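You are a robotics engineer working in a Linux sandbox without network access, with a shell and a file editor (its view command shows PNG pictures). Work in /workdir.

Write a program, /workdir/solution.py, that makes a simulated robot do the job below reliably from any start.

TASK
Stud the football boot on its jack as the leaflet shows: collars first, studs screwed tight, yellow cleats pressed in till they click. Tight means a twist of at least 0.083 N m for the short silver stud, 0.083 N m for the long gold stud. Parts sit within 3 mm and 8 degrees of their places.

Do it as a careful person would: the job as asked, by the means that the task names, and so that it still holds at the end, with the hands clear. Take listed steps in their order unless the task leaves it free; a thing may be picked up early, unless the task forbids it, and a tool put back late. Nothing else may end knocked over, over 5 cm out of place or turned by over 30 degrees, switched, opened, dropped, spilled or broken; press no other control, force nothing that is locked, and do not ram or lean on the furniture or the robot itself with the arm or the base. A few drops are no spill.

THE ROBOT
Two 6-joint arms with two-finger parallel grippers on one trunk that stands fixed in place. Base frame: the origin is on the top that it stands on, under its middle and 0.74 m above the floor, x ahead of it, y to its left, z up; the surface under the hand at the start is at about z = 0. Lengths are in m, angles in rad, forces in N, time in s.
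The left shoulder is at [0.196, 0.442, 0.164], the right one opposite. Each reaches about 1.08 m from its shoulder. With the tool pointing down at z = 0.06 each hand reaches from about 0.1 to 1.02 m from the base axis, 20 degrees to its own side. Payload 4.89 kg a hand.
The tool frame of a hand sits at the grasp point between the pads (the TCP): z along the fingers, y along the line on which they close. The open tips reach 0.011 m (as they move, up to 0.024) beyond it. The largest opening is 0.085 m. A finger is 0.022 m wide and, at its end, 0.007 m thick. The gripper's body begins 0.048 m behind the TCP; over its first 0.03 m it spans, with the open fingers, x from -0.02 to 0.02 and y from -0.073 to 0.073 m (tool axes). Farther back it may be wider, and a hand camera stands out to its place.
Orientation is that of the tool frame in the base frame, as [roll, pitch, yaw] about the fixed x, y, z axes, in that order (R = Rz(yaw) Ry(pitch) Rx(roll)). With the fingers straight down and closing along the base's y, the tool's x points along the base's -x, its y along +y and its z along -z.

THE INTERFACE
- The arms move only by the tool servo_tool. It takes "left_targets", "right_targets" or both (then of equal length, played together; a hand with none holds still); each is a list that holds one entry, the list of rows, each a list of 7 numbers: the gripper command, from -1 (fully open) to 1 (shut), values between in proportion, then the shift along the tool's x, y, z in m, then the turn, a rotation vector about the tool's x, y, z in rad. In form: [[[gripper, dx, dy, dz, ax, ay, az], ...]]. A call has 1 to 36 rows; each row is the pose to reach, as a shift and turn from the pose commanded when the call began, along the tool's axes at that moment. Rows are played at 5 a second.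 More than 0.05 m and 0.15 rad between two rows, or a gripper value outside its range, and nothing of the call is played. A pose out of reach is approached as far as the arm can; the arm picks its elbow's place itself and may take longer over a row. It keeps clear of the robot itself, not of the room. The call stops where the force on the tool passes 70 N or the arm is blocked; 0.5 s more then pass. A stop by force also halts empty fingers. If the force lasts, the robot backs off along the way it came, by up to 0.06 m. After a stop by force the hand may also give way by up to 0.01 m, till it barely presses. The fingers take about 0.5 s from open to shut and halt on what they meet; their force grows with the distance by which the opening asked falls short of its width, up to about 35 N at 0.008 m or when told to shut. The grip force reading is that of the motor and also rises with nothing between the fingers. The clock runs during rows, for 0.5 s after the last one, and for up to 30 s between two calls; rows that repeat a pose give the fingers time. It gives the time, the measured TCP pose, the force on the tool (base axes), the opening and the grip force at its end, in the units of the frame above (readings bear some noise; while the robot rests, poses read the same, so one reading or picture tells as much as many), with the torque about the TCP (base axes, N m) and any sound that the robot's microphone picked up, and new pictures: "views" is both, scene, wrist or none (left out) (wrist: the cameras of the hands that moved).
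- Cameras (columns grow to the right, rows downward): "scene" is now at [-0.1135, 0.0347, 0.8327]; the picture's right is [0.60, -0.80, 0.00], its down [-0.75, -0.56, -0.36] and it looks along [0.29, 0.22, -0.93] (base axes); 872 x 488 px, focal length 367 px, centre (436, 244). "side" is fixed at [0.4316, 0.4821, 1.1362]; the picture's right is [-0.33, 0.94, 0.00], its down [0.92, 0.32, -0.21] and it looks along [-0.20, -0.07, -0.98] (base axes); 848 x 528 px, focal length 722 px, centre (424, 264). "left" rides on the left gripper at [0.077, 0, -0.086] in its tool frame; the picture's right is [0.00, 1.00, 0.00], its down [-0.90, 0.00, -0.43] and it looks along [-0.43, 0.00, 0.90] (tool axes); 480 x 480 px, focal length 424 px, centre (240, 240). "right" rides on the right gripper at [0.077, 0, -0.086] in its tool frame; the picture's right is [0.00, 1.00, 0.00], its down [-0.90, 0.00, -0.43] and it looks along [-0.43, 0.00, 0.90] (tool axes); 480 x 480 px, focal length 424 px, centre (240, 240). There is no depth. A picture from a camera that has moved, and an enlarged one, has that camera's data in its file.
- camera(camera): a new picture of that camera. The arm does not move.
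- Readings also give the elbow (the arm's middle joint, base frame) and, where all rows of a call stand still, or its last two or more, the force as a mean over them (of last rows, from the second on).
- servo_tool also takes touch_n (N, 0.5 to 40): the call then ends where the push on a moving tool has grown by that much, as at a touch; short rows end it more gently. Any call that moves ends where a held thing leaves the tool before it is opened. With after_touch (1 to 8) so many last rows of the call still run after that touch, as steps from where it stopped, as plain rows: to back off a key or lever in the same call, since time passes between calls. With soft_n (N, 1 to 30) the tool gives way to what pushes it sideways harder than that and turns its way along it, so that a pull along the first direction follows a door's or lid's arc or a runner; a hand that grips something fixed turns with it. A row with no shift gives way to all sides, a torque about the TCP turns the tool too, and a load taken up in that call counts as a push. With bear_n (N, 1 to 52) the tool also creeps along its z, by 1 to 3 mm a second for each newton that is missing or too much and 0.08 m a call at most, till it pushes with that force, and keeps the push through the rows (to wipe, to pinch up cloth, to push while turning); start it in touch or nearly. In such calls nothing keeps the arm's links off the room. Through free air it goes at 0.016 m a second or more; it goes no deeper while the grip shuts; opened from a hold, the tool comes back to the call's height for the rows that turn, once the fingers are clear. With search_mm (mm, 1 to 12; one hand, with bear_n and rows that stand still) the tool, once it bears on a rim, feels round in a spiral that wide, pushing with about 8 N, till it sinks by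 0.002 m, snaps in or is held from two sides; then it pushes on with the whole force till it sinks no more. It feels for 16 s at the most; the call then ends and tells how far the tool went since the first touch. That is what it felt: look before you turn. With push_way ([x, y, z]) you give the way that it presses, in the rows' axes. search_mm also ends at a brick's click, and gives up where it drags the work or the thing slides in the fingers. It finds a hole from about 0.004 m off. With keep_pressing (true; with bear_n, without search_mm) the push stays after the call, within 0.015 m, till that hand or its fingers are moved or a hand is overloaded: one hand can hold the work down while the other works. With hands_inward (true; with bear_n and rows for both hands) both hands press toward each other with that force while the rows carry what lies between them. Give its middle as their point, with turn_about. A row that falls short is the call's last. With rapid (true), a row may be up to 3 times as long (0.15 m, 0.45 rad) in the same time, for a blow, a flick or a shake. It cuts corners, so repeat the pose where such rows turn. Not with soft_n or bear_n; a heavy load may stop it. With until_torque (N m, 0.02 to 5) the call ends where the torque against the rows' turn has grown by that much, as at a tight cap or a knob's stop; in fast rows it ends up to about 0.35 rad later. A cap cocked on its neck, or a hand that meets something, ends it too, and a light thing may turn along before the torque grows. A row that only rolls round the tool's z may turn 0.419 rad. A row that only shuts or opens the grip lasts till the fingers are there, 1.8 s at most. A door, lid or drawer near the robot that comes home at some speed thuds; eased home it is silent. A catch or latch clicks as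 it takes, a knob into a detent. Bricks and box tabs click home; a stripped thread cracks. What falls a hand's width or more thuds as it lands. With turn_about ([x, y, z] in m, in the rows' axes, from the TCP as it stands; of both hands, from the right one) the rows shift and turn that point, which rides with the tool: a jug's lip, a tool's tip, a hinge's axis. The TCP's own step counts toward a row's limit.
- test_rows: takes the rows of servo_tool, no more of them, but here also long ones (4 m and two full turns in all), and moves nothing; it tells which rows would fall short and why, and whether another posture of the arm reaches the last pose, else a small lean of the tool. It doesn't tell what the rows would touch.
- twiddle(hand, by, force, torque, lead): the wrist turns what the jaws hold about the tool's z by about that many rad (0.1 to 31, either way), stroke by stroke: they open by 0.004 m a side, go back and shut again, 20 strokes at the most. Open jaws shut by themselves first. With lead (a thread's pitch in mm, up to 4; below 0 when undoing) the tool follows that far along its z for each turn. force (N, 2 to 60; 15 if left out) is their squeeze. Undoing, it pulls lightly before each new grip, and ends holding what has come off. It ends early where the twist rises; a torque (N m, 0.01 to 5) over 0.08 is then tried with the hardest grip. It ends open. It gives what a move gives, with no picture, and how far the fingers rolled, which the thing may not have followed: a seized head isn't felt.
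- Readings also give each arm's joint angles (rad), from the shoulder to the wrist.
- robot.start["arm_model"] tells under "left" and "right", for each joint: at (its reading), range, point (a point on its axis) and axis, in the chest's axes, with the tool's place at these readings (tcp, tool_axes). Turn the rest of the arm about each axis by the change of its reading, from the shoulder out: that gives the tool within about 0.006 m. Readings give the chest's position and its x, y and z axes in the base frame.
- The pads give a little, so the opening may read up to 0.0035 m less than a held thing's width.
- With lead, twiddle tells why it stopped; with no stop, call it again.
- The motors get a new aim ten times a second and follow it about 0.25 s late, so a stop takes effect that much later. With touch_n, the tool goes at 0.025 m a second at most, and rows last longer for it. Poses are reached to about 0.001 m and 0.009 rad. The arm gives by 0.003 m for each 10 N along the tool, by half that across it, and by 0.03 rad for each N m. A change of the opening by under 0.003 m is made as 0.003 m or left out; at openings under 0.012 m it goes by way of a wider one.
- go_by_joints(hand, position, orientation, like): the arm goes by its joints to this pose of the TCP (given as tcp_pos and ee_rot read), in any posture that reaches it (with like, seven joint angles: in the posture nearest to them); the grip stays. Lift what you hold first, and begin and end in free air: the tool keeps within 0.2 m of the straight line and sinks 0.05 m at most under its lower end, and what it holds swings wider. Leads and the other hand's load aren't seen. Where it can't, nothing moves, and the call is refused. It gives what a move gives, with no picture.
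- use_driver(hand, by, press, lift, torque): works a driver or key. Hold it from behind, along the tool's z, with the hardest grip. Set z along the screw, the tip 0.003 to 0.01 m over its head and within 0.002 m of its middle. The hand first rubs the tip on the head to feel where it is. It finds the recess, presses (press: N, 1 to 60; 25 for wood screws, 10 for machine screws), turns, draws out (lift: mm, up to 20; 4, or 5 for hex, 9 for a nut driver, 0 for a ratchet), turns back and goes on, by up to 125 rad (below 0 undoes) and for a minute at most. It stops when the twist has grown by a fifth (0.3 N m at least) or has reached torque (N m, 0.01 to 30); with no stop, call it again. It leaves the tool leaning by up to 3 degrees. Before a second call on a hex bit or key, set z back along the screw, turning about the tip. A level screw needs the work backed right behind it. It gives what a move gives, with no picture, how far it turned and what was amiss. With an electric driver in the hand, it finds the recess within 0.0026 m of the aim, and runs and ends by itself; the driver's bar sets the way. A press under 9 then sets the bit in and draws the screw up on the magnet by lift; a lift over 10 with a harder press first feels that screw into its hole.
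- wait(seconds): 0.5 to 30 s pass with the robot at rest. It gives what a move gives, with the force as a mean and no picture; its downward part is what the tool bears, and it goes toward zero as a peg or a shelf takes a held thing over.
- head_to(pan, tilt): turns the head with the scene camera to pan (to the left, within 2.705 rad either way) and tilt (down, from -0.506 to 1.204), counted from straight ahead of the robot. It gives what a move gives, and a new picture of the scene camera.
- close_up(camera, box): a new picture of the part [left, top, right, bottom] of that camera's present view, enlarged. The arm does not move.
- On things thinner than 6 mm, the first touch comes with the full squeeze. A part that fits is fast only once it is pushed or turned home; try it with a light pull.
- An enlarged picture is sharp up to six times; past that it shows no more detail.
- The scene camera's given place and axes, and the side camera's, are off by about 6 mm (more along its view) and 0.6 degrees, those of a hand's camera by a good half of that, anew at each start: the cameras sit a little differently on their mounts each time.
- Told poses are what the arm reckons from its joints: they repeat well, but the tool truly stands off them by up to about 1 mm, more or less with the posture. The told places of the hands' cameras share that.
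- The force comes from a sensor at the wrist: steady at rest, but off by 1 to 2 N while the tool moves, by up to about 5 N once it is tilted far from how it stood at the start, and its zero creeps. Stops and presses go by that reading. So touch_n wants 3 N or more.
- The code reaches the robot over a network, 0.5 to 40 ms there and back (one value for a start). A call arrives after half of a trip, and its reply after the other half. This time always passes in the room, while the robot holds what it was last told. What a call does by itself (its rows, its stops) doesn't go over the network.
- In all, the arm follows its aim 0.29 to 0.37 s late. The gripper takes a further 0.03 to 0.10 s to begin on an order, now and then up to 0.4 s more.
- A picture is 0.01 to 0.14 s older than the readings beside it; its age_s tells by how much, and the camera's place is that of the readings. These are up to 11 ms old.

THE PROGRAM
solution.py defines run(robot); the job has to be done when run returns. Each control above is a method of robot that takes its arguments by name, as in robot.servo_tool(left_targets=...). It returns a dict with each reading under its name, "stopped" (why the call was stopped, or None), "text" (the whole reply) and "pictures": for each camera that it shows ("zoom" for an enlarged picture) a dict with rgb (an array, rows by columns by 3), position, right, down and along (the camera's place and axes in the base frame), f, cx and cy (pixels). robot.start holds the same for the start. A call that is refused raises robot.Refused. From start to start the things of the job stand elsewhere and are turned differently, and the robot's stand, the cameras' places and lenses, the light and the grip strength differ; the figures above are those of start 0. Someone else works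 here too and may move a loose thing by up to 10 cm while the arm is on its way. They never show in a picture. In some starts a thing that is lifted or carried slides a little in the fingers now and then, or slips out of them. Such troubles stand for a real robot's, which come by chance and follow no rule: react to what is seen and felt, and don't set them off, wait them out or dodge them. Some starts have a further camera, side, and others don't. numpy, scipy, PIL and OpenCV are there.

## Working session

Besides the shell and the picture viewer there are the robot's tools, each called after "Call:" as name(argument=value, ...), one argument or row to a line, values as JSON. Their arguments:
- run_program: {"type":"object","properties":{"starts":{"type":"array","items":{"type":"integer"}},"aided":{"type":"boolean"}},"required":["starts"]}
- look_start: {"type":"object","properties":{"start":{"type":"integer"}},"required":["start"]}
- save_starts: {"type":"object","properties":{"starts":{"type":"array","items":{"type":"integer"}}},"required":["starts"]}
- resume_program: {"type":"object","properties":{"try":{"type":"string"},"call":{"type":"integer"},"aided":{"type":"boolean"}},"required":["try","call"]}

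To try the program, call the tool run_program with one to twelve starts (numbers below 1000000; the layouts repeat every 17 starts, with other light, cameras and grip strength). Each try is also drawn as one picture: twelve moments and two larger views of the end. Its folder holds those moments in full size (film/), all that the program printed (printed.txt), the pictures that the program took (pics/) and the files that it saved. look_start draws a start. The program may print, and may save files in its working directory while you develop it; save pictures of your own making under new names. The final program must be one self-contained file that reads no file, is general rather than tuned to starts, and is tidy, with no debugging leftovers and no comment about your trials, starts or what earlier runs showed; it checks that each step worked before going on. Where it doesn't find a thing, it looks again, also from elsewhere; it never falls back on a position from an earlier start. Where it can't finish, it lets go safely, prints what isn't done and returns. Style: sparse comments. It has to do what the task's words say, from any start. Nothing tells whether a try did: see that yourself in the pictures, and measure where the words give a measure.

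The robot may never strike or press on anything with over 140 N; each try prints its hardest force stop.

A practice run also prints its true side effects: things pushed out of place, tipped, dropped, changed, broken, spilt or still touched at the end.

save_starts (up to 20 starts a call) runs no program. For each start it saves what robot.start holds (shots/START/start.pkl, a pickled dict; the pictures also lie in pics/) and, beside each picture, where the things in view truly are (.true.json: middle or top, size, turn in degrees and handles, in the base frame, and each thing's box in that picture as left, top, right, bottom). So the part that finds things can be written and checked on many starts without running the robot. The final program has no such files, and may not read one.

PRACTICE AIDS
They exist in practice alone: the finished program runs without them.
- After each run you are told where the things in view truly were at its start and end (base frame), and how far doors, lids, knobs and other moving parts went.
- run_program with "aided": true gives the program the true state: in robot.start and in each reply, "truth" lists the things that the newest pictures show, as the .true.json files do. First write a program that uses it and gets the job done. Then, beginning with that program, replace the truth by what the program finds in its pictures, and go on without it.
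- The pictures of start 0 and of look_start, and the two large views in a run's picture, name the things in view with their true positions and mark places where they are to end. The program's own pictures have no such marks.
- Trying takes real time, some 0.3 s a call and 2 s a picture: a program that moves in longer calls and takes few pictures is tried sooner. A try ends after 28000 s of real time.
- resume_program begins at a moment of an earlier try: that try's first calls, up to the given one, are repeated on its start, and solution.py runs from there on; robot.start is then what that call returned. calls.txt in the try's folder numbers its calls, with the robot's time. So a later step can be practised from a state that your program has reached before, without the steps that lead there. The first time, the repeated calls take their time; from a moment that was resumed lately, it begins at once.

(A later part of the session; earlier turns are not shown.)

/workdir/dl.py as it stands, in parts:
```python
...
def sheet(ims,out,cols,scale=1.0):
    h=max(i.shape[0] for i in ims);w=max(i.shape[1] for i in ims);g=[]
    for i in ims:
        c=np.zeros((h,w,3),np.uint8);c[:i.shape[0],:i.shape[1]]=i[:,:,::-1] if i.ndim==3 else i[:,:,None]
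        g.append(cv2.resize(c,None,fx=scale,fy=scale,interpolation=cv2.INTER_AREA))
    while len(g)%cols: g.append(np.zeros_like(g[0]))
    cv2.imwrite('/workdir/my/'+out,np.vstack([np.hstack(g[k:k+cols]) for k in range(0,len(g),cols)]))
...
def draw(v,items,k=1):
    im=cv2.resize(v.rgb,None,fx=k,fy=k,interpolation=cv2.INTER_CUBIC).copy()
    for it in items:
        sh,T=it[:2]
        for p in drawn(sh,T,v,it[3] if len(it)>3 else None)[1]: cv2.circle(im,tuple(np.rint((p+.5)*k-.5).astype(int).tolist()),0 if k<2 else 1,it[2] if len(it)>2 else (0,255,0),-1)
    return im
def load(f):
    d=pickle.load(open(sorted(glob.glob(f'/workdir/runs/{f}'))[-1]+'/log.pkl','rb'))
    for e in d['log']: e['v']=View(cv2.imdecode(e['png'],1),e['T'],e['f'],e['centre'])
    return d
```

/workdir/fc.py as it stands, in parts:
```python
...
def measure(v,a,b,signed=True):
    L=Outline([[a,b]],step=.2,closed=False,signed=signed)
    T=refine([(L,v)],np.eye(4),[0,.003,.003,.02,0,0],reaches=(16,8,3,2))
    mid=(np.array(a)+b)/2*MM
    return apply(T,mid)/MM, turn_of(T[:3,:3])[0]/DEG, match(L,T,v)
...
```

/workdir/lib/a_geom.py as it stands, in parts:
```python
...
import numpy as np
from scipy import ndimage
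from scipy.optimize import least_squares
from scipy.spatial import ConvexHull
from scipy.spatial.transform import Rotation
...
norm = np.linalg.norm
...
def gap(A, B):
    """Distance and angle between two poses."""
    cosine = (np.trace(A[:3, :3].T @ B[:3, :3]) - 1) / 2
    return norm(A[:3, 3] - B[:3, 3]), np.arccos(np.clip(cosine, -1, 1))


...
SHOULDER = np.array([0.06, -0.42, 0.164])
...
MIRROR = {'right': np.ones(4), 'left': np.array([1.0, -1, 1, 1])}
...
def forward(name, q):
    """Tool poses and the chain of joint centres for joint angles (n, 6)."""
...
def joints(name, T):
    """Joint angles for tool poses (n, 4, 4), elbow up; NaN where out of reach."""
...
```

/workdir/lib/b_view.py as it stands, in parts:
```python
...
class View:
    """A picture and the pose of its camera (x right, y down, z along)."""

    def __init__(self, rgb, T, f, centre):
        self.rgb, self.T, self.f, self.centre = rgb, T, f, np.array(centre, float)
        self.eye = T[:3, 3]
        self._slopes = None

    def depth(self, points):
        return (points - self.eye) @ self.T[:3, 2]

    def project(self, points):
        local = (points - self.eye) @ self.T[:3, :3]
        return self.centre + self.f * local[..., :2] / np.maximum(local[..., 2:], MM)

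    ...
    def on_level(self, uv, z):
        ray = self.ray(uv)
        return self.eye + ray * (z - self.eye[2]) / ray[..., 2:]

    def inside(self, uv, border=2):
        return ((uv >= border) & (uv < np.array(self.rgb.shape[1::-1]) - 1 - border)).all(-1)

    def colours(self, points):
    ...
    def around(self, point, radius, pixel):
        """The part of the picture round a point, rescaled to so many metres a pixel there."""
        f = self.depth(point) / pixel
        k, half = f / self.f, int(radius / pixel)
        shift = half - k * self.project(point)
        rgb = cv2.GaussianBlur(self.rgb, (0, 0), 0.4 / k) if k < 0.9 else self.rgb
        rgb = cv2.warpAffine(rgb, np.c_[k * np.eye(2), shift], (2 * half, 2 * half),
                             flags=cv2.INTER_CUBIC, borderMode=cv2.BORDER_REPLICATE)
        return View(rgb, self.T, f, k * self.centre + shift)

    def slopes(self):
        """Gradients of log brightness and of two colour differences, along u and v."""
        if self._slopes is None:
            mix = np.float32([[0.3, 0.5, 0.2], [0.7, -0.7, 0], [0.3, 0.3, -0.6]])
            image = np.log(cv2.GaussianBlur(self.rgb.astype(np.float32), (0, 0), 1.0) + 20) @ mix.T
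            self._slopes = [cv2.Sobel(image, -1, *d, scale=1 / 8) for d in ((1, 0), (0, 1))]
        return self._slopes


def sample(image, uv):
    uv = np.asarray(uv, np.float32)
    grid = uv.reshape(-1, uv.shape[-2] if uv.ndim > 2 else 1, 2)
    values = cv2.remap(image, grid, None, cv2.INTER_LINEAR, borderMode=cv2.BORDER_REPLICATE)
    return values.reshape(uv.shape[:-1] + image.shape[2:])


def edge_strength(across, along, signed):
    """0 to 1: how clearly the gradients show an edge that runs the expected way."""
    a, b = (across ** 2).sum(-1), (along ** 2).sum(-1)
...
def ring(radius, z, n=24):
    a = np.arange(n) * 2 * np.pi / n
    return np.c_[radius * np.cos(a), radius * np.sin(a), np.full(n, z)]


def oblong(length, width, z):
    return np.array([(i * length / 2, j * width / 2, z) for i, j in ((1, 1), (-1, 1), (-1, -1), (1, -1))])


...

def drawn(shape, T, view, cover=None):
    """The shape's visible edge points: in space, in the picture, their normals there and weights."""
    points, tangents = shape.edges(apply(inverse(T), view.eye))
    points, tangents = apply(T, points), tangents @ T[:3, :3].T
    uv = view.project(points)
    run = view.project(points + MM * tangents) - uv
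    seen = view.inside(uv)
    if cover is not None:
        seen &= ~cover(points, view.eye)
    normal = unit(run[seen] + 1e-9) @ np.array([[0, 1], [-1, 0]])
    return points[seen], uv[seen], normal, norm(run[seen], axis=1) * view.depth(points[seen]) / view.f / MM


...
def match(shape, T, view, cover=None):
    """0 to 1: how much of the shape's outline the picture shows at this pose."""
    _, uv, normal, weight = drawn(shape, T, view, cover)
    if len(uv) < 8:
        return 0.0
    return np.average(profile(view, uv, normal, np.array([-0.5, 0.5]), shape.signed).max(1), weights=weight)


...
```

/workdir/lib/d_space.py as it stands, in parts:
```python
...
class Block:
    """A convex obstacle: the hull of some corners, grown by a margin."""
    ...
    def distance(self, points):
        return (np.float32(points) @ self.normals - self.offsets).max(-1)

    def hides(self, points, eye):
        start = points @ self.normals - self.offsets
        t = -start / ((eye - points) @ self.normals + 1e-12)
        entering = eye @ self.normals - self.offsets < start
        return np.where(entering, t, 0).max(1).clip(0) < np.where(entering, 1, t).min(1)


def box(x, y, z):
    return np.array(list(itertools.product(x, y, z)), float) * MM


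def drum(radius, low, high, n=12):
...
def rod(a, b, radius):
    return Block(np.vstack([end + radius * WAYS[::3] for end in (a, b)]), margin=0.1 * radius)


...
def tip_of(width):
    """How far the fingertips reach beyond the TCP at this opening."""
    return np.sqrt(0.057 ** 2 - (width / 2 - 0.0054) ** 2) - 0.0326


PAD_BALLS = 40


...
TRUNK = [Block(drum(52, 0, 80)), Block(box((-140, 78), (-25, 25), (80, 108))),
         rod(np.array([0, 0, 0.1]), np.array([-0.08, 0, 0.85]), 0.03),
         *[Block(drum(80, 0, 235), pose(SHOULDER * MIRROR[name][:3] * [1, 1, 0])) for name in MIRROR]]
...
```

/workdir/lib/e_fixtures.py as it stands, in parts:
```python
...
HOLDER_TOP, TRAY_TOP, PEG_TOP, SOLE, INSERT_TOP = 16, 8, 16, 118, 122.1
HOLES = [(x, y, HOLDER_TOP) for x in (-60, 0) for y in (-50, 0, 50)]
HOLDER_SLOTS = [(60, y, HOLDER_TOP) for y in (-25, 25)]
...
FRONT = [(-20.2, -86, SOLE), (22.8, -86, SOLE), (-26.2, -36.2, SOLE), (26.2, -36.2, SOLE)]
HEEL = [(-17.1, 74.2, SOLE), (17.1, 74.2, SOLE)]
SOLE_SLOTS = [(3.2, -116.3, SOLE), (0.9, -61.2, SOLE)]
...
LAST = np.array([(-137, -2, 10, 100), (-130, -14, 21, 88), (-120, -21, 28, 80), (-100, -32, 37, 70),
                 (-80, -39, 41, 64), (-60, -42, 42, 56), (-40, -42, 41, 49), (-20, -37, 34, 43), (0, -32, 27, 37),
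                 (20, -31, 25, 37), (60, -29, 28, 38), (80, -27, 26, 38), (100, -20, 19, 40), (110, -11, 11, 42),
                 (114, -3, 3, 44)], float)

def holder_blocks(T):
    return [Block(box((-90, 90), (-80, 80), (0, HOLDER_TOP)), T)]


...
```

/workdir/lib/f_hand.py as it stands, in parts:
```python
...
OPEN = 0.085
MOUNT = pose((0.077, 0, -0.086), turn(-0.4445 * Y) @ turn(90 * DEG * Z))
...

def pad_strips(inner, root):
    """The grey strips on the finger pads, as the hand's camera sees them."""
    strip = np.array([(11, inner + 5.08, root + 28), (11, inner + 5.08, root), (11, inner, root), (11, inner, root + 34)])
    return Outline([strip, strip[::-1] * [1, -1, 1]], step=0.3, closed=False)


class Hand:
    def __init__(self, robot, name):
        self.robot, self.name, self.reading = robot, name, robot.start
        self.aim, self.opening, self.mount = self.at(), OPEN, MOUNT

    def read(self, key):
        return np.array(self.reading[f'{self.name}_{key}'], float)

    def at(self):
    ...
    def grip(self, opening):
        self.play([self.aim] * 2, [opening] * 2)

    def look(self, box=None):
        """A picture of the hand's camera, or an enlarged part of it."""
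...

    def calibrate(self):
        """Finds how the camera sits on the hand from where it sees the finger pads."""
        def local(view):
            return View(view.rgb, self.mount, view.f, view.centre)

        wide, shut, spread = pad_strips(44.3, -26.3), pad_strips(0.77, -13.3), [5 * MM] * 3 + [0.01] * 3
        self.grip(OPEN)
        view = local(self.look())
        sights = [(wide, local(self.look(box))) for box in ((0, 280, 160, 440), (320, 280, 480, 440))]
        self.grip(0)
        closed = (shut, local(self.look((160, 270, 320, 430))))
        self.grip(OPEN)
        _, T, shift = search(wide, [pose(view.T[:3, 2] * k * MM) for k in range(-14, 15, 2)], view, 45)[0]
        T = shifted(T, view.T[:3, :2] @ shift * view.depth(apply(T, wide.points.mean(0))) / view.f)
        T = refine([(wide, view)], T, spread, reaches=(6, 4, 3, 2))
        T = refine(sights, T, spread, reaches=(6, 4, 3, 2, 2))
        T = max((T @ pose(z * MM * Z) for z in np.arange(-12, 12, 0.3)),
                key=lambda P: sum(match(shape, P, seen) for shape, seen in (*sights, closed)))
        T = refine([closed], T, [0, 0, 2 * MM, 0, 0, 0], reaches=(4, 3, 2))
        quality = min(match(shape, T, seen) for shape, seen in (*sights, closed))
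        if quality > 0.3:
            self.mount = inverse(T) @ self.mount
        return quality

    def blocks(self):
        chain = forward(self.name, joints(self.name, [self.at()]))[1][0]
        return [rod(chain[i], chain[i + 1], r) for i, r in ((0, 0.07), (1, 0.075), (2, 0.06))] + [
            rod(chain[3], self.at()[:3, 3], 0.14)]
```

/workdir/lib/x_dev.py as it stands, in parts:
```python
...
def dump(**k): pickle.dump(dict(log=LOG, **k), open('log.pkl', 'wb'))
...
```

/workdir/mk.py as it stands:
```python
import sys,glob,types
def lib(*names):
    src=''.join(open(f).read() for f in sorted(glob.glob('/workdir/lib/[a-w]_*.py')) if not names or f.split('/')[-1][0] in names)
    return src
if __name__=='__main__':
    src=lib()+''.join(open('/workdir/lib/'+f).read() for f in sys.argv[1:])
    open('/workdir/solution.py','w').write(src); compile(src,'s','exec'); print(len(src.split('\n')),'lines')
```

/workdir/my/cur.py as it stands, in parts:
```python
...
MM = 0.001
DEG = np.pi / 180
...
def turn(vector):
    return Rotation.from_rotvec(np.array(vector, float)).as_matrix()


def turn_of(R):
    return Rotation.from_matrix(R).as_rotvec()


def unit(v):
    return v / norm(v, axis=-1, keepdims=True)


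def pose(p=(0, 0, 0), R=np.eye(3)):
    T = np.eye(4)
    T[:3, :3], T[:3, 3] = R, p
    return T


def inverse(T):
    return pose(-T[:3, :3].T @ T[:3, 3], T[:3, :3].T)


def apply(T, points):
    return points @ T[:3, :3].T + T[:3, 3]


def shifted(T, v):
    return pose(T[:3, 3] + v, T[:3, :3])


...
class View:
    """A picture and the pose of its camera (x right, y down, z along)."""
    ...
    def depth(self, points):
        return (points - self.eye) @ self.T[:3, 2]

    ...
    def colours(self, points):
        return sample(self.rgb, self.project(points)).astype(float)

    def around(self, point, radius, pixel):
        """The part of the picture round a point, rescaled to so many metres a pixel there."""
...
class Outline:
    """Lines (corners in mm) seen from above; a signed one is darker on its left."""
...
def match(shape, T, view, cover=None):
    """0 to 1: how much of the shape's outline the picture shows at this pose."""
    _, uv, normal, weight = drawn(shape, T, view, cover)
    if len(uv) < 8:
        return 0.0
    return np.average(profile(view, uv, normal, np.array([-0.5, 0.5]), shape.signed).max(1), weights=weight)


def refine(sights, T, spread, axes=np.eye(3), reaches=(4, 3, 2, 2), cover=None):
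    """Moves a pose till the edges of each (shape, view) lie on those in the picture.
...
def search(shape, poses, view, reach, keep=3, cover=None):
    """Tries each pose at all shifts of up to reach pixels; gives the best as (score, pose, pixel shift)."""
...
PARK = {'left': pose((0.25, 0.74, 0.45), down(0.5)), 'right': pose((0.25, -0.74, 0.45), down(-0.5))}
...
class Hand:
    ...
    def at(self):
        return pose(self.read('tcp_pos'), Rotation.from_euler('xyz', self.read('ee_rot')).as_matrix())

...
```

View /workdir/my/a.png

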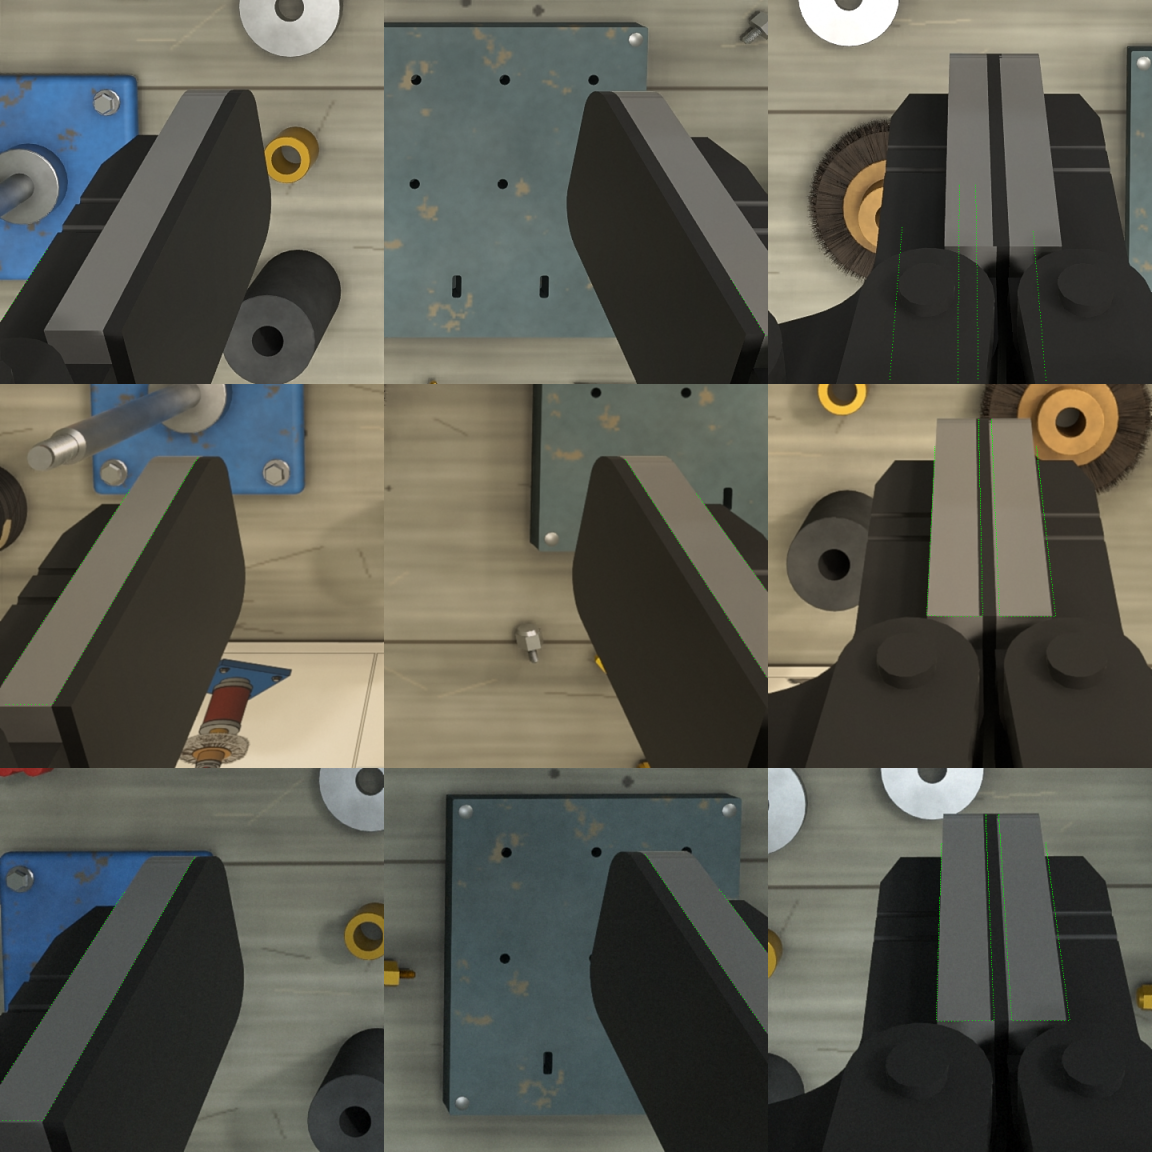

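```bash
cd /workdir && python3 - <<'EOF'
import re
s=open('lib/f_hand.py').read()
a=s.index('def pad_strips'); b=s.index('class Hand')
s=s[:a]+'''def pad_strips(inner, root, length):
    """The grey strips on the finger pads, as the hand's camera sees them."""
    outer = inner + 5.08
    strip = np.array([(11, outer, root + 0.8 * length), (11, outer, root), (11, inner, root), (11, inner, root + length)])
    return Outline([strip, strip[::-1] * [1, -1, 1]], step=0.3, closed=False)


def find_mount(pictures):
    """The camera's pose on the hand, from pictures of the two open fingers and of the shut ones."""
    left, right, closed = (View(v.rgb, MOUNT, v.f, v.centre) for v in pictures)
    wide, shut = pad_strips(44.3, -26.3, 34), pad_strips(0.77, -13.3, 14)
    sights, middle = [(wide, left), (wide, right)], shut.points.mean(0)
    small, fits = closed.around(middle, 0.024, 0.2 * MM), []
    for _, T, shift in search(shut, [pose(unit(middle - small.eye) * k * MM) for k in range(-16, 17, 2)], small, 65):
        T = shifted(T, small.T[:3, :2] @ shift * small.depth(apply(T, middle)) / small.f)
        T = refine([(shut, closed)], T, [3 * MM] * 3 + [0] * 3, reaches=(6, 4, 3))
        T = refine([*sights, (shut, closed)], T, [3 * MM] * 3 + [0.01] * 3, reaches=(20, 14, 10, 6, 4))
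        T = refine(sights, T, [MM, MM, 0] + [0.005] * 3, reaches=(4, 3, 2))
        free = refine([(shut, closed)], T, [0, MM, MM, 0, 0, 0.005], reaches=(5, 3, 2))
        T = shifted(T, (free[2, 3] - T[2, 3]) * Z)
        fits.append((min(match(wide, T, left), match(wide, T, right), match(shut, free, closed)), inverse(T) @ MOUNT))
    return max(fits, key=lambda fit: fit[0])


'''+s[b:]
a=s.index('    def calibrate'); b=s.index('    def blocks')
s=s[:a]+'''    def calibrate(self):
        self.grip(0)
        closed = self.look((160, 265, 320, 425))
        self.grip(OPEN)
        quality, mount = find_mount([self.look((0, 275, 170, 445)), self.look((310, 275, 480, 445)), closed])
        if quality > 0.6:
            self.mount = mount
        return quality > 0.6

'''+s[b:]
open('lib/f_hand.py','w').write(s)
EOF
cat > cal.py <<'EOF'
from dl import *
M={}
for s in range(17):
    d=load(f'01[56]_start{s}'); out=''
    for h in ('right','left'):
        E=[e for e in d['log'] if e['tag']=='finger' and e['hand']==h]; q,m=find_mount([e['v'] for e in E[1:]]); M[s,h]=m
        old=[e for e in d['log'] if e['tag']=='survey' and e['hand']==h][0]['mount']
        out+=' | %.2f %s %s diff %s'%(q,((m[:3,3]-MOUNT[:3,3])/MM).round(1),(turn_of((m@inverse(MOUNT))[:3,:3])/DEG).round(1),((apply(m@inverse(old),.02*Z)-.02*Z)/MM).round(1))
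    print(s,out.replace('  ',' '))
pickle.dump(M,open('my/mounts.pkl','wb'))
EOF
time python3 cal.py
```

```text
0  | 0.82 [ 2.1 1.5 -7.8] [-0.2 -0.1 0.1] diff [-0. 0. -0.] | 0.79 [-3.5 0.4 -2.4] [0.1 0.1 0.6] diff [-0.  0.1 0. ]
1  | 0.71 [-3.2 2.5 4.6] [ 0.  0.1 -0.2] diff [ 0. -0.1 -0. ] | 0.65 [-3.7 2.6 8.5] [ 0.2 -0.2 0.4] diff [-0. -0. -0.8]
2  | 0.71 [ 0.8 -0.1 -9.3] [-0.1 0.1 -0.4] diff [-0. 0. -0.] | 0.74 [-3.3 1.3 7.6] [-0.2 0.1 -0. ] diff [0. 0. 0.]
3  | 0.76 [-1.4 1.6 1.2] [0.2 0. 0. ] diff [ 0. -0. -0.] | 0.70 [ 2.  1.6 -2. ] [ 0.4 0. -0.2] diff [-0. 0. -0.]
4  | 0.75 [ 4.1 -3.6 -2.3] [ 0.3 -0.2 0.1] diff [ 3.7 -4.3 -2.6] | 0.72 [-1.7 -1.1 -0.9] [-0.  0.1 -0.1] diff [ 0. -0. 0.]
5  | 0.74 [ 3.8 -0.6 0.3] [ 0.3 -0.  0.3] diff [-0. 0. 0.] | 0.75 [ 1.1 -2.6 -2.3] [-0.1 0.1 0.1] diff [-0. 0. -0.]
6  | 0.72 [-3.8 0.  4.8] [ 0.1 -0. -0.1] diff [ 0.  0. -2.5] | 0.72 [-2.4 -0.9 -0.5] [-0.4 0.3 0.1] diff [-0.  0.1 -0. ]
7  | 0.77 [-1.8 2.3 2.3] [ 0.3 0.5 -0.2] diff [0. 0. 0.] | 0.79 [-3.6 -2.8 -2.5] [-0.3 0.  0.1] diff [ 0.  0.1 -0. ]
8  | 0.80 [ 0.1 2.8 -7.4] [-0.2 -0.3 0.1] diff [-0. -0. 0.] | 0.80 [ 0.2 4.2 -5.5] [-0.1 -0.3 -0.1] diff [-0.4 4.6 -5.9]
9  | 0.72 [2.5 0.3 0.7] [ 0. -0.3 0.3] diff [-0. 0. -0.] | 0.72 [ 0.5 -1.4 -4.3] [0.2 0.1 0.2] diff [-0. 0. -0.]
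10  | 0.77 [ 0.9 1.6 -0.5] [ 0.1 0.1 -0.3] diff [-0. -0. 0.] | 0.49 [ 6.2 -3.2 -2.2] [ 0.2 -0.3 -1.2] diff [ 1.2 0.4 -1.4]
11  | 0.73 [-1.  2.4 2.3] [-0.1 0.  0. ] diff [-0. -0. -0.] | 0.72 [2.7 0.5 1.9] [-0.1 0.2 0.1] diff [-0. 0. -0.]
12  | 0.81 [-1.3 -2.  1.3] [ 0.3 -0.1 0.2] diff [ 0.  0.1 -0. ] | 0.81 [-1.5 -2.3 0.9] [ 0.1 0.1 -0.1] diff [-0.  0.1 -0. ]
13  | 0.74 [1.7 2. 0.7] [0.2 0.2 0.1] diff [-0. -0. -0.] | 0.72 [ 0. -0.2 0.9] [0.1 0.1 0.1] diff [-0. 0. -0.]
14  | 0.82 [-0.2 -0.2 -9.8] [-0.3 -0.4 0.1] diff [-0. 0. -0.] | 0.77 [-1.9 -0.4 1.4] [-0. -0.1 0.1] diff [-0.  0.1 0. ]
15  | 0.75 [-2.1 -3.  4.3] [0. 0.1 0.5] diff [ 0.  0.1 -0. ] | 0.82 [-3.1 -0.4 -0.2] [ 0.2 -0.2 0.1] diff [ 0.  0.1 -0. ]
16  | 0.76 [-2.7 2.5 3.7] [-0.1 0.2 0.2] diff [ 0. -0. 0.] | 0.76 [1.4 0.3 0.6] [-0.3 -0.1 -0.2] diff [-0. -0. -0.]
real	0m9.007s
user	0m13.601s
sys	0m0.128s
```

```bash
cd /workdir && python3 - <<'EOF'
from dl import *
M=pickle.load(open('my/mounts.pkl','rb'))
ims=[];wide, shut = pad_strips(44.3, -26.3,34), pad_strips(0.77, -13.3,14)
for s,h in ((10,'left'),(1,'left'),(6,'right')):
    d=load(f'01[56]_start{s}'); E=[e['v'] for e in d['log'] if e['tag']=='finger' and e['hand']==h]
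    V=[View(v.rgb,M[s,h],v.f,v.centre) for v in E]; T=np.eye(4)
    ims+=[draw(V[1],[(wide,T)]),draw(V[2],[(wide,T)]),draw(V[3],[(shut,T)])]
sheet(ims,'a.png',3,.75)
EOF
```

```text
(no output)
```

View /workdir/my/a.png

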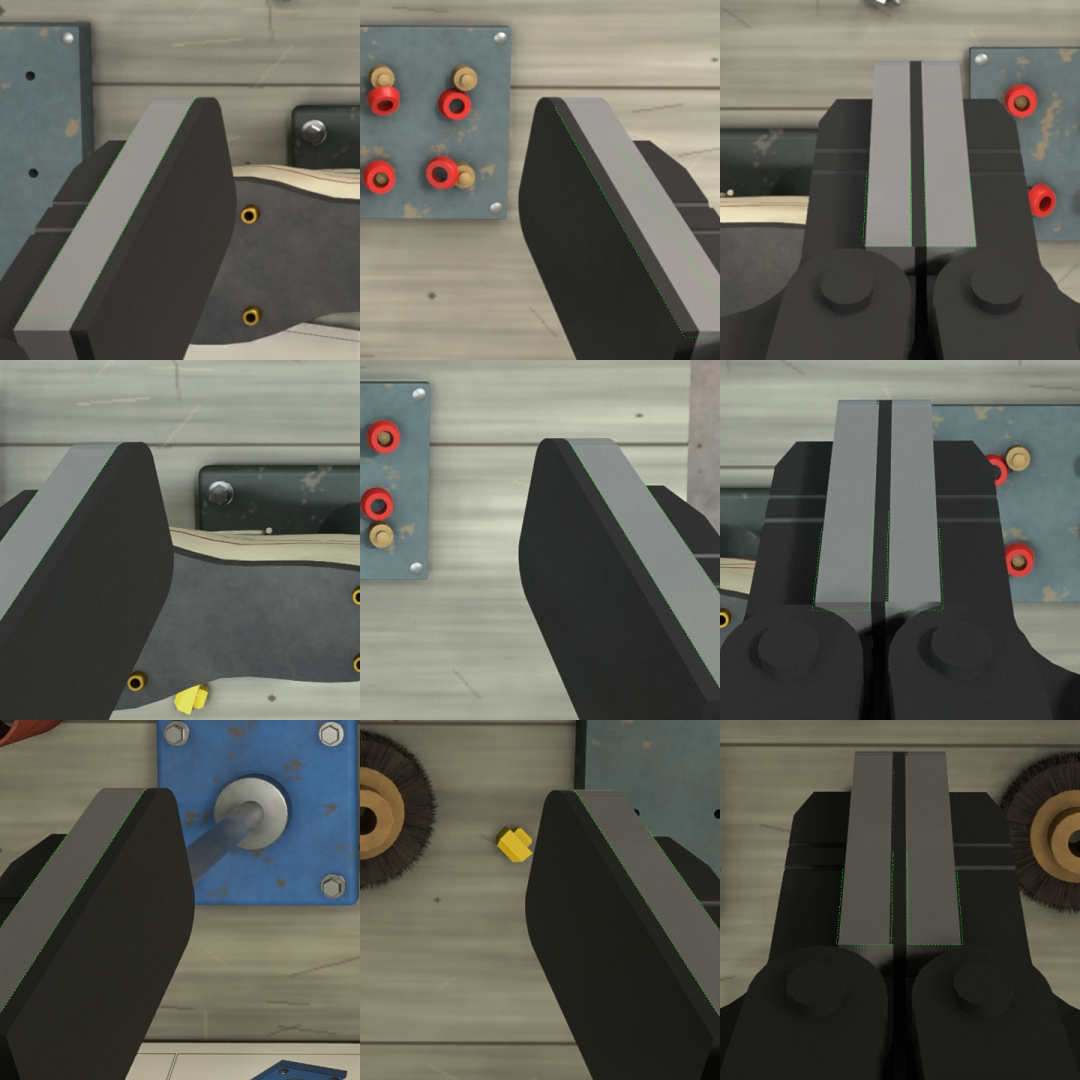

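```bash
cd /workdir && python3 - <<'EOF'
from dl import *
M=pickle.load(open('my/mounts.pkl','rb'))
zs=np.arange(-18,32,.05); R=[]
for s in range(17):
  d=load(f'01[56]_start{s}')
  for h in ('right','left'):
    E=[e['v'] for e in d['log'] if e['tag']=='finger' and e['hand']==h]; v=View(E[3].rgb,M[s,h],E[3].f,E[3].centre)
    def prof(x,ys): 
        P=np.array([[(x,y,z) for z in zs] for y in ys])*MM
        return np.gradient(ndimage.gaussian_filter1d(np.log(v.colours(P).mean((0,2))+20),3))
    def peak(g,a,b,sg): 
        m=(zs>a)&(zs<b); return zs[m][(sg*g[m]).argmax()]
    g=prof(11,[-5,-4,-3,-2,2,3,4,5]); b=prof(7.5,[-10,-9.5,-9,9,9.5,10]); c=prof(11,[-.3,0,.3])
    R.append([peak(g,-17,-10,1),peak(c,20,31,1),peak(b,14,24,1),peak(b,5.5,10,1),peak(b,0,5.5,1)])
R=np.array(R); print(np.median(R,0)); print((R-np.median(R,0)).round(1).T)
EOF
```

```text
[-13.3  20.7  17.    6.2   2.1]
[[ 0.  -1.8  0.  -0.2  0.   0.   0.  -1.1  0.  -1.1  0.   0.1  0.   0.   0.   0.1  0.   0.   0.  -1.1  0.   0.   0.   0.   0.   0.   0.   0.   0.   0.   0.  -1.1  0.   0. ]
 [ 0.  -0.1  0.   1.  -0.1  0.1  0.1  0.   0.1  0.1  0.1  0.   0.   0.   0.1 -0.1  0.  -0.1  0.1  0.   0.1  0.7  0.1  0.1  1.2 -0.1  0.1 -0.1 -0.7 -0.1  0.  -0.1  0.1  0. ]
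 [ 0.  -0.1  0.   1.  -0.   0.   0.  -0.   0.   0.   0.1  0.   0.  -0.   0.  -0.  -0.  -0.   0.  -0.   0.   0.2  0.   0.   0.  -0.   0.   0.  -0.  -0.   0.  -0.1  0.   0. ]
 [ 0.  -0.4  0.1  0.9  0.  -0.3  0.1 -0.4  0.1 -0.3  0.1  0.   0.  -0.4  0.1 -0.4  0.  -0.3  0.1 -0.3  0.1  0.1  0.1  0.1  0.  -0.3  0.1 -0.3 -0.1 -0.4  0.  -0.3  0.1 -0.3]
 [ 0.  -0.2  0.1  1.  -0.1 -0.2  0.  -0.2  0.1 -0.2  0.1  0.1  0.  -0.2  0.1 -0.2  0.  -0.2  0.1 -0.2  0.1  0.1  0.   0.1  0.  -0.3  0.  -0.2 -0.1 -0.2  0.  -0.3  0.  -0.1]]
```

```bash
cd /workdir && python3 - <<'EOF'
s=open('lib/f_hand.py').read()
a=s.index('def pad_strips'); b=s.index('class Hand')
s=s[:a]+'''def pad_strips(inner, root, length):
    """The edges of the grey strips on the finger pads, as the hand's camera sees them."""
    outer = inner + 5.08
    strip = np.array([(11, outer, root + 0.8 * length), (11, outer, root), (11, inner, root), (11, inner, root + length)])
    return [strip, strip[::-1] * [1, -1, 1]]


def find_mount(pictures):
    """The camera's pose on the hand, from pictures of the two open fingers and of the shut ones."""
    left, right, closed = (View(v.rgb, MOUNT, v.f, v.centre) for v in pictures)
    backs = [[(7.5, y + 1.4, 17), (7.5, y - 1.4, 17)] for y in (-9.1, 9.1)]
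    wide, shut, ends = (Outline(lines, 0.25, closed=False) for lines in (
        pad_strips(44.3, -26.3, 34), pad_strips(0.77, -13.3, 14) + 2 * backs, backs))
    sights, middle = [(wide, left), (wide, right)], shut.points.mean(0)
    small, fits = closed.around(middle, 0.026, 0.2 * MM), []
    found = search(shut, [pose(unit(middle - small.eye) * k * MM) for k in range(-16, 17, 2)], small, 65)
    for (_, T, shift), roll in itertools.product(found, (-0.015, 0, 0.015)):
        T = shifted(T, small.T[:3, :2] @ shift * small.depth(apply(T, middle)) / small.f) @ pose(R=turn(roll * Z))
        T = refine([(shut, closed)], T, [3 * MM] * 3 + [0] * 3, reaches=(6, 4))
        T = refine([*sights, (shut, closed)], T, [3 * MM] * 3 + [0.01] * 3, reaches=(20, 12, 8, 5))
        T = refine(sights, T, [MM, MM, 0] + [0.005] * 3, reaches=(4, 3, 2))
        T = refine([(ends, closed)], T, [0, 0, 3 * MM, 0, 0, 0], reaches=(12, 6, 3))
        fits.append((min(match(shape, T, view) for shape, view in (*sights, (ends, closed))), inverse(T) @ MOUNT))
    return max(fits, key=lambda fit: fit[0])


'''+s[b:]
open('lib/f_hand.py','w').write(s)
EOF
cp my/mounts.pkl my/mounts0.pkl; cat > cal.py <<'EOF'
from dl import *
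M={}; M0=pickle.load(open('my/mounts0.pkl','rb')); out=''
for s in range(17):
    d=load(f'01[56]_start{s}')
    for h in ('right','left'):
        E=[e for e in d['log'] if e['tag']=='finger' and e['hand']==h]; q,m=find_mount([e['v'] for e in E[1:]]); M[s,h]=m
        df=(apply(m@inverse(M0[s,h]),.02*Z)-.02*Z)/MM
        out+=' %.2f'%q+(f' ({s}{h[0]} {df.round(1)})' if abs(df).max()>.12 else '')
print(out)
pickle.dump(M,open('my/mounts.pkl','wb'))
EOF
time python3 cal.py
```

```text
 0.90 0.91 (0l [ 0.  -0.   0.2]) 0.90 0.91 (1l [ 0.  0. -1.]) 0.90 0.88 0.91 0.89 0.91 0.92 0.90 0.90 0.91 0.91 0.90 0.91 0.92 0.91 0.91 0.91 0.91 0.91 (10l [-1.3 -0.4  1.3]) 0.90 0.90 0.92 0.92 0.92 0.93 0.91 0.91 0.92 0.91 (15l [ 0.  -0.   0.1]) 0.91 0.92
real	0m19.501s
user	0m23.983s
sys	0m0.169s
```

```bash
cd /workdir && python3 - <<'EOF'
s=open('lib/b_view.py').read()
s=s.replace('''    """A picture and the pose of its camera (x right, y down, z along)."""

    def __init__(self, rgb, T, f, centre):
        self.rgb, self.T, self.f, self.centre = rgb, T, f, np.array(centre, float)
''','''    """A picture, the pose of its camera (x right, y down, z along) and the blocks that hide things from it."""

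    def __init__(self, rgb, T, f, centre, screens=()):
        self.rgb, self.T, self.f, self.centre, self.screens = rgb, T, f, np.array(centre, float), list(screens)
''')
s=s.replace('''    def inside(self, uv, border=2):
        return ((uv >= border) & (uv < np.array(self.rgb.shape[1::-1]) - 1 - border)).all(-1)
''','''    def sees(self, points, border=2, screens=()):
        uv = self.project(points)
        seen = ((uv >= border) & (uv < np.array(self.rgb.shape[1::-1]) - 1 - border)).all(-1)
        for block in (*self.screens, *screens):
            if seen.any():
                seen[seen] = ~block.hides(points[seen], self.eye)
        return seen
''')
s=s.replace("return View(rgb, self.T, f, k * self.centre + shift)","return View(rgb, self.T, f, k * self.centre + shift, self.screens)")
a=s.index('    def slopes(self)'); b=s.index('def sample')
s=s[:a]+'''    def slopes(self):
        if self._slopes is None:
            self._slopes = gradients(self.rgb)
        return self._slopes


def tones(rgb, blur=1.0):
    """Log brightness, redness and yellowness."""
    mix = np.float32([[0.3, 0.5, 0.2], [0.7, -0.7, 0], [0.3, 0.3, -0.6]])
    return np.log(cv2.GaussianBlur(rgb.astype(np.float32), (0, 0), blur) + 20) @ mix.T


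def gradients(rgb):
    image = tones(rgb)
    return [cv2.Sobel(image, -1, *d, scale=1 / 8) for d in ((1, 0), (0, 1))]


'''+s[b:]
s=s.replace('''    seen = view.inside(uv)
    if cover is not None:
        seen &= ~cover(points, view.eye)
''','''    seen = view.sees(points)
''').replace(', cover=None','').replace(', cover)',')')
open('lib/b_view.py','w').write(s)
s=open('lib/d_space.py').read()
a=s.index('    def hides'); b=s.index('def box')
s=s[:a]+'''    def hides(self, points, eye):
        hidden, rays, middle = np.zeros(len(points), bool), points - eye, (self.low + self.high) / 2 - eye
        share = (rays @ middle / (rays * rays).sum(1)).clip(0, 1)
        near = norm(share[:, None] * rays - middle, axis=1) < norm(self.high - self.low) / 2
        start, end = np.float32(points[near]) @ self.normals - self.offsets, np.float32(eye) @ self.normals - self.offsets
        t, entering = start / (start - end + np.float32(1e-12)), end < start
        hidden[near] = np.where(entering, t, 0).max(1).clip(0) < np.where(entering, 1, t).min(1).clip(None, 1)
        return hidden


'''+s[b:]
s=s.replace('''PAD_BALLS = 40
''','''def finger_blocks(T, width):
    w, tip = width / 2 / MM, tip_of(width) / MM
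    pad = box((-11, 11), (w + 0.3, w + 7), (tip - 38, tip - 0.5))
    rest = np.vstack([box((-7.5, 7.5), (w + 7, w + 13.5), [tip - 6]), box((-12, 12), (w, w + 32), [tip - 42]),
                      box((-18, 18), (w - 12, w + 45), [tip - 75])])
    return [Block(corners * (1, side, 1), T) for corners in (pad, rest) for side in (1, -1)]


def arm_blocks(name, T):
    chain = forward(name, np.nan_to_num(joints(name, [T])))[1][0]
    links = ((0, 0.07), (1, 0.075), (2, 0.055), (3, 0.055), (4, 0.055))
    return [rod(chain[i], chain[i + 1], r) for i, r in links] + [rod(chain[0], SHOULDER * MIRROR[name][:3], 0.08)]


PAD_BALLS = 40
''')
open('lib/d_space.py','w').write(s)
EOF
cat > lib/g_survey.py <<'EOF'


# ------------------------------------------------------------------ survey

def ground(x_range, y_range, step, z=0.0):
    x, y = np.meshgrid(np.arange(*x_range, step), np.arange(*y_range, step), indexing='ij')
    return np.float32(np.dstack([x, y, np.full(x.shape, z)]))


def visible(view, grid, screens=(), stride=5):
    """Which points of a grid the view shows, judged coarsely and with a margin."""
    coarse = grid[::stride, ::stride]
    seen = view.sees(coarse.reshape(-1, 3), 3, screens).reshape(coarse.shape[:2])
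    seen = ndimage.binary_erosion(seen, border_value=1)
    return seen[np.ix_(*[np.minimum((np.arange(n) + stride // 2) // stride, m - 1) for n, m in zip(grid.shape, seen.shape)])]


def mosaic(views, grid, measure, screens=()):
    """A measure of the pictures laid on a grid, as a mean over the views that show each point."""
    total, count = 0, 0
    for view in views:
        seen = visible(view, grid, screens)[..., None]
        total, count = total + measure(sample(view.rgb, view.project(grid))) * seen, count + seen
    return total / np.float32(np.maximum(count, 1))


def edge_ways(rgb):
    """Edges as complex numbers: twice their angle, and a strength of 0 to 1."""
    du, dv = gradients(rgb)
    doubled = ((dv + 1j * du) ** 2).sum(-1, keepdims=True)
    return doubled / (abs(doubled) + 0.02 * np.sqrt(abs(doubled)) + 1e-9)


def find_fixture(views, rim, details):
    """The pose of a fixture from the rim of its top face, and how well that shows."""
    step = 2 * MM
    grid = ground(*BENCH, step, rim.points[0, 2])
    field = fft.fft2(ndimage.gaussian_filter(mosaic(views, grid, edge_ways)[..., 0], 1.3))
    found = []
    for yaw in np.arange(0, 360, 3) * DEG:
        R, template = turn(yaw * Z), np.zeros(field.shape, np.complex64)
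        np.add.at(template, tuple(np.rint(rim.points @ R.T / step).astype(int).T[:2]),
                  -(rim.tangents @ R.T @ [1, 1j, 0]) ** 2)
        score = fft.ifft2(field * fft.fft2(template).conj()).real
        found.append((score.max(), pose(grid.reshape(-1, 3)[score.argmax()] * [1, 1, 0], R)))
    starts, fits = [], []
    for _, T in sorted(found, key=lambda f: -f[0]):
        if len(starts) < 5 and all(d > 0.02 or a > 0.3 for d, a in (gap(T, P) for P in starts)):
            starts.append(T)
            near = [v for v in views if v.sees(apply(T, rim.points[::10])).mean() > 0.6]
            sights = [(shape, view) for view in near for shape in (rim, details)]
            T = refine(sights[::2], T, [5 * MM, 5 * MM, 0, 0, 0, 0.05], reaches=(4, 3))
            T = refine(sights, T, [3 * MM, 3 * MM, 0, 0, 0, 0.02], reaches=(2, 2))
            fits.append((np.mean([match(shape, T, view) for shape, view in sights] or 0), T))
    return max(fits, key=lambda fit: fit[0])


def relief(view, others):
    """Points on the edges in a picture, placed in space by two neighbouring views."""
    def detail(v):
        grey = tones(v.rgb, 0.8)[..., 0]
        return grey - cv2.GaussianBlur(grey, (0, 0), 2.4)

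    def patch(image):
        return cv2.GaussianBlur(image, (0, 0), 2.0)[v, u]

    mine, theirs = detail(view), [detail(other) for other in others]
    v, u = np.nonzero((abs(mine) > 0.025) & (np.indices(mine.shape).sum(0) % 2 == 0))
    corners, top, energy = np.float32([[0, 0], [479, 0], [0, 479], [479, 479]]), view.eye[2], patch(mine * mine)
    levels = top - 1 / np.linspace(1 / (top + 0.03), 1 / (top - 0.3), 80)
    cost = np.zeros((len(levels), len(u)), np.float32)
    for (k, z), (other, image) in itertools.product(enumerate(levels), zip(others, theirs)):
        H = cv2.getPerspectiveTransform(corners, np.float32(other.project(view.on_level(corners, z))))
        warped = cv2.warpPerspective(image, H, mine.shape, flags=cv2.INTER_LINEAR | cv2.WARP_INVERSE_MAP)
        cost[k] += patch((mine - warped) ** 2) / (energy + patch(warped * warped) + 1e-5) / len(others)
    k = cost[1:-1].argmin(0) + 1
    low, best, high = (cost[k + d, np.arange(len(k))] for d in (-1, 0, 1))
    rival = np.where(abs(np.arange(len(levels))[:, None] - k) > 3, cost, 9).min(0)
    k = k + np.clip(0.5 * (low - high) / np.maximum(low + high - 2 * best, 1e-6), -0.5, 0.5)
    points = view.on_level(np.c_[u, v], np.interp(k, np.arange(len(levels)), levels)[:, None])
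    points = points[(best < 0.15) & (rival > 2 * best + 0.08)]
    return points[view.sees(points)]


def clumps(points, cell, least):
    """Groups of points that hang together."""
    if len(points) < least:
        return []
    index = np.int32((points - points.min(0)) / cell)
    count = np.zeros(index.max(0) + 1, int)
    np.add.at(count, tuple(index.T), 1)
    labels = ndimage.label(count >= 3, np.ones((3, 3, 3)))[0][tuple(index.T)]
    return [points[labels == k] for k in np.flatnonzero(np.bincount(labels) >= least) if k]


def leaflet_block(points):
    """The tent whose front face runs through most of these points."""
    trios = points[np.random.default_rng(0).integers(len(points), size=(150, 3))]
    normals = unit(np.cross(trios[:, 1] - trios[:, 0], trios[:, 2] - trios[:, 0]) + 1e-12)
    face = points[max((abs((points - a) @ n) < 3 * MM for a, n in zip(trios[:, 0], normals)), key=np.sum)]
    middle = face.mean(0)
    normal = np.linalg.eigh(np.cov(face.T))[1][:, 0]
    normal *= np.sign(normal[2])
    if not 0.15 < normal[2] < 0.6:
        return None
    T = pose(middle * [1, 1, 0], turn(np.arctan2(normal[1], normal[0]) * Z))
    face = apply(inverse(T), points[abs((points - middle) @ normal) < 6 * MM])
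    slope, top = normal[2] / norm(normal[:2]), max(LEAFLET_HEIGHT, np.quantile(face[:, 2], 0.99))
    ridge = slope * (middle[2] - top)
    return Block([(ridge + k * slope * top, y, top * (k == 0)) for k in (-1, 0, 1)
                  for y in np.quantile(face[:, 1], (0.001, 0.999))], T, 3 * MM)


def other_things(points, known):
    """Blocks for whatever else stands on the bench, and for the wall behind the leaflets."""
    def outside(blocks, margin):
        return points[np.min([b.distance(points) for b in blocks], 0) > margin]

    points = points[points[:, 2] > 0.008]
    points = outside(known, 0.012)
    tents = [leaflet_block(c) for c in clumps(points[points[:, 2] > 0.05], 0.025, 300) if np.ptp(c[:, :2], axis=0).max() > 0.15]
    tents = [tent for tent in tents if tent]
    if tents:
        wall = max(tent.high[0] for tent in tents) / MM
        tents.append(Block(box((wall, wall + 300), (-1500, 1500), (0, 1500))))
        points = outside(tents, 0.012)
    things = [c for c in clumps(points, 0.01, 25) if np.quantile(c[:, 2], 0.8) > 0.019]
    return tents + [Block(np.vstack([c, c * [1, 1, 0]]), margin=2 * MM) for c in things]


def part_signs(rgb):
    """How much each place looks like a small bright-edged, a yellow or a red thing."""
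    du, dv = gradients(rgb)
    a, b, c = (cv2.GaussianBlur((p * q).sum(-1), (0, 0), 4.5) for p, q in ((du, du), (du, dv), (dv, dv)))
    _, red, yellow = tones(rgb, 3.0).transpose(2, 0, 1)
    red, yellow = (image - cv2.blur(image, (61, 61)) for image in (red, yellow))
    return np.dstack([np.sqrt(abs((a + c) / 2 - np.hypot((a - c) / 2, b))), yellow - red.clip(0), red])
EOF
python3 - <<'EOF'
s=open('/workdir/lib/a_geom.py').read()
s=s.replace('from scipy import ndimage','from scipy import fft, ndimage').replace('from scipy.optimize import least_squares\n','')
open('/workdir/lib/a_geom.py','w').write(s)
s=open('/workdir/lib/e_fixtures.py').read()
s=s.replace('''

def holder_blocks''','''BENCH = ((-0.05, 0.75), (-0.65, 0.75))
LEAFLET_HEIGHT = 0.265

HOLDER_RIM = Outline([oblong(180, 160, HOLDER_TOP)], 3, signed=False)
HOLDER_MARKS = Outline([ring(2.8, 0, 10) + p for p in HOLES] + [oblong(13, 5, 0) + p for p in HOLDER_SLOTS], 2)
TRAY_RIM = Outline([oblong(120, 160, TRAY_TOP)], 3, signed=False)
TRAY_MARKS = Outline([ring(3.5, 1, 10)[::-1] + (x, y, TRAY_TOP) for x in (-53, 53) for y in (-73, 73)], 2)
BOOT_RIM = Outline([[(b, y, SOLE) for y, _, b, _ in LAST] + [(a, y, SOLE) for y, a, _, _ in LAST[::-1]]], 3, signed=False)
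BOOT_MARKS = Outline([ring(2.4, INSERT_TOP - SOLE, 10) + p for p in FRONT + HEEL] + [oblong(13, 5, 0) + p for p in SOLE_SLOTS], 2)


def holder_blocks''')
open('/workdir/lib/e_fixtures.py','w').write(s)
EOF
cat > sv.py <<'EOF'
from dl import *
import time,lay
M=pickle.load(open('my/mounts.pkl','rb'))
def views(s):
    d=load(f'01[56]_start{s}'); V=[]
    for e in d['log']:
        if e['tag']=='survey':
            h=e['hand']; o='left' if h=='right' else 'right'
            V.append(View(e['v'].rgb,e['tool']@M[s,h],e['f'],e['centre'],finger_blocks(e['tool'],OPEN)+arm_blocks(h,e['tool'])+arm_blocks(o,PARK[o])+TRUNK))
    return d,V
if __name__=='__main__':
  F={}
  for s in range(17):
    d,V=views(s); cx,cy=d['station']; t=time.time(); out=''
    for n,rim,mk_,o in (('H',HOLDER_RIM,HOLDER_MARKS,(cx+.03,cy-.48)),('T',TRAY_RIM,TRAY_MARKS,(cx,cy)),('B',BOOT_RIM,BOOT_MARKS,(cx+.04,cy-.23))):
        q,T=find_fixture(V[::3],rim,mk_); F[s,n]=T; out+=' %s %.2f %s %.1f'%(n,q,((T[:2,3]-o)/MM).round(1),np.degrees(turn_of(T[:3,:3])[2]))
    t1=time.time(); F[s,'P']=np.vstack([relief(V[i],V[i+1:i+3]) for i in range(0,len(V),3)])
    print(s,out,'%.1f %.1f'%(t1-t,time.time()-t1),len(F[s,'P']),flush=True)
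  pickle.dump(F,open('my/fix.pkl','wb'))
EOF
time python3 sv.py
```

```text
0  H 0.81 [-1.1 -0.3] -0.1 T 0.83 [-0.4 -0.7] -179.9 B 0.48 [-0.8  4.3] 0.1 3.8 4.9 105793
1  H 0.83 [-0.1 -0.2] 0.1 T 0.81 [-0.3 -0.4] -0.0 B 0.63 [-0.5  2.2] -0.0 3.7 4.4 101351
2  H 0.85 [-0.4 -0. ] -0.0 T 0.82 [-1.2 -0. ] -179.9 B 0.48 [-0.2  4. ] -0.1 3.4 4.7 119141
3  H 0.86 [-0.1 -0.5] -0.1 T 0.84 [-0.8 -0.2] 180.0 B 0.53 [-0.2  2.3] -0.2 3.2 3.8 98472
4  H 0.84 [0.2 0.2] -0.0 T 0.82 [-0.4 -0.9] 0.4 B 0.52 [-0.1  3.9] 0.2 3.6 4.0 106935
5  H 0.83 [-0.7 -1.4] -0.1 T 0.80 [-0.7 -1.8] -179.9 B 0.73 [-0.5  0.2] -0.2 3.5 4.1 118490
6  H 0.82 [-0.3  1.5] -0.2 T 0.82 [-2.1  1.3] -179.8 B 0.45 [-0.6  5.1] 0.0 3.1 4.0 107226
7  H 0.86 [-1.2  0.2] 0.1 T 0.81 [-1.3 -1.1] 179.8 B 0.50 [-1.8  3.2] 0.0 3.0 3.6 105801
8  H 0.85 [-0.9  0.1] -0.1 T 0.82 [-0.9 -0.2] 0.2 B 0.59 [-0.5  2.7] 0.0 2.9 3.7 93655
9  H 0.84 [ 0.4 -0.6] 0.1 T 0.83 [ 0.2 -0.8] 0.3 B 0.81 [-0.3  0.4] 0.4 2.8 4.0 114596
10  H 0.77 [-0.5  0.4] -0.1 T 0.79 [-1.3 -2.2] -0.0 B 0.62 [-1.3  1.5] 0.0 3.2 4.3 109004
11  H 0.86 [-0.1  0.7] -0.0 T 0.82 [-1.  -0.8] -180.0 B 0.78 [-1.   1.4] -0.0 3.3 4.4 107134
12  H 0.80 [-0.7 -0.4] -0.2 T 0.79 [-0.4 -0.4] 0.2 B 0.78 [-0.5  1.2] -0.0 3.5 4.5 104123
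13  H 0.85 [-0.1 -0.1] -0.0 T 0.76 [-0.5  0.7] -179.9 B 0.50 [-0.7  2.6] 0.2 3.6 4.7 98408
14  H 0.80 [-0.9  0.5] -0.1 T 0.77 [-0.3  0.7] -0.1 B 0.80 [-0.2  0.8] -0.0 3.5 4.7 103747
15  H 0.83 [0.5 0.2] -0.0 T 0.80 [-0.3 -0.2] 0.2 B 0.52 [-0.2  2.4] 0.1 4.0 5.1 98966
16  H 0.83 [-0.   0.4] 0.0 T 0.82 [-1.6  0.2] 0.3 B 0.65 [-0.9  2.7] 0.1 3.9 5.0 99499
real	2m18.096s
user	3m8.182s
sys	0m5.520s
```

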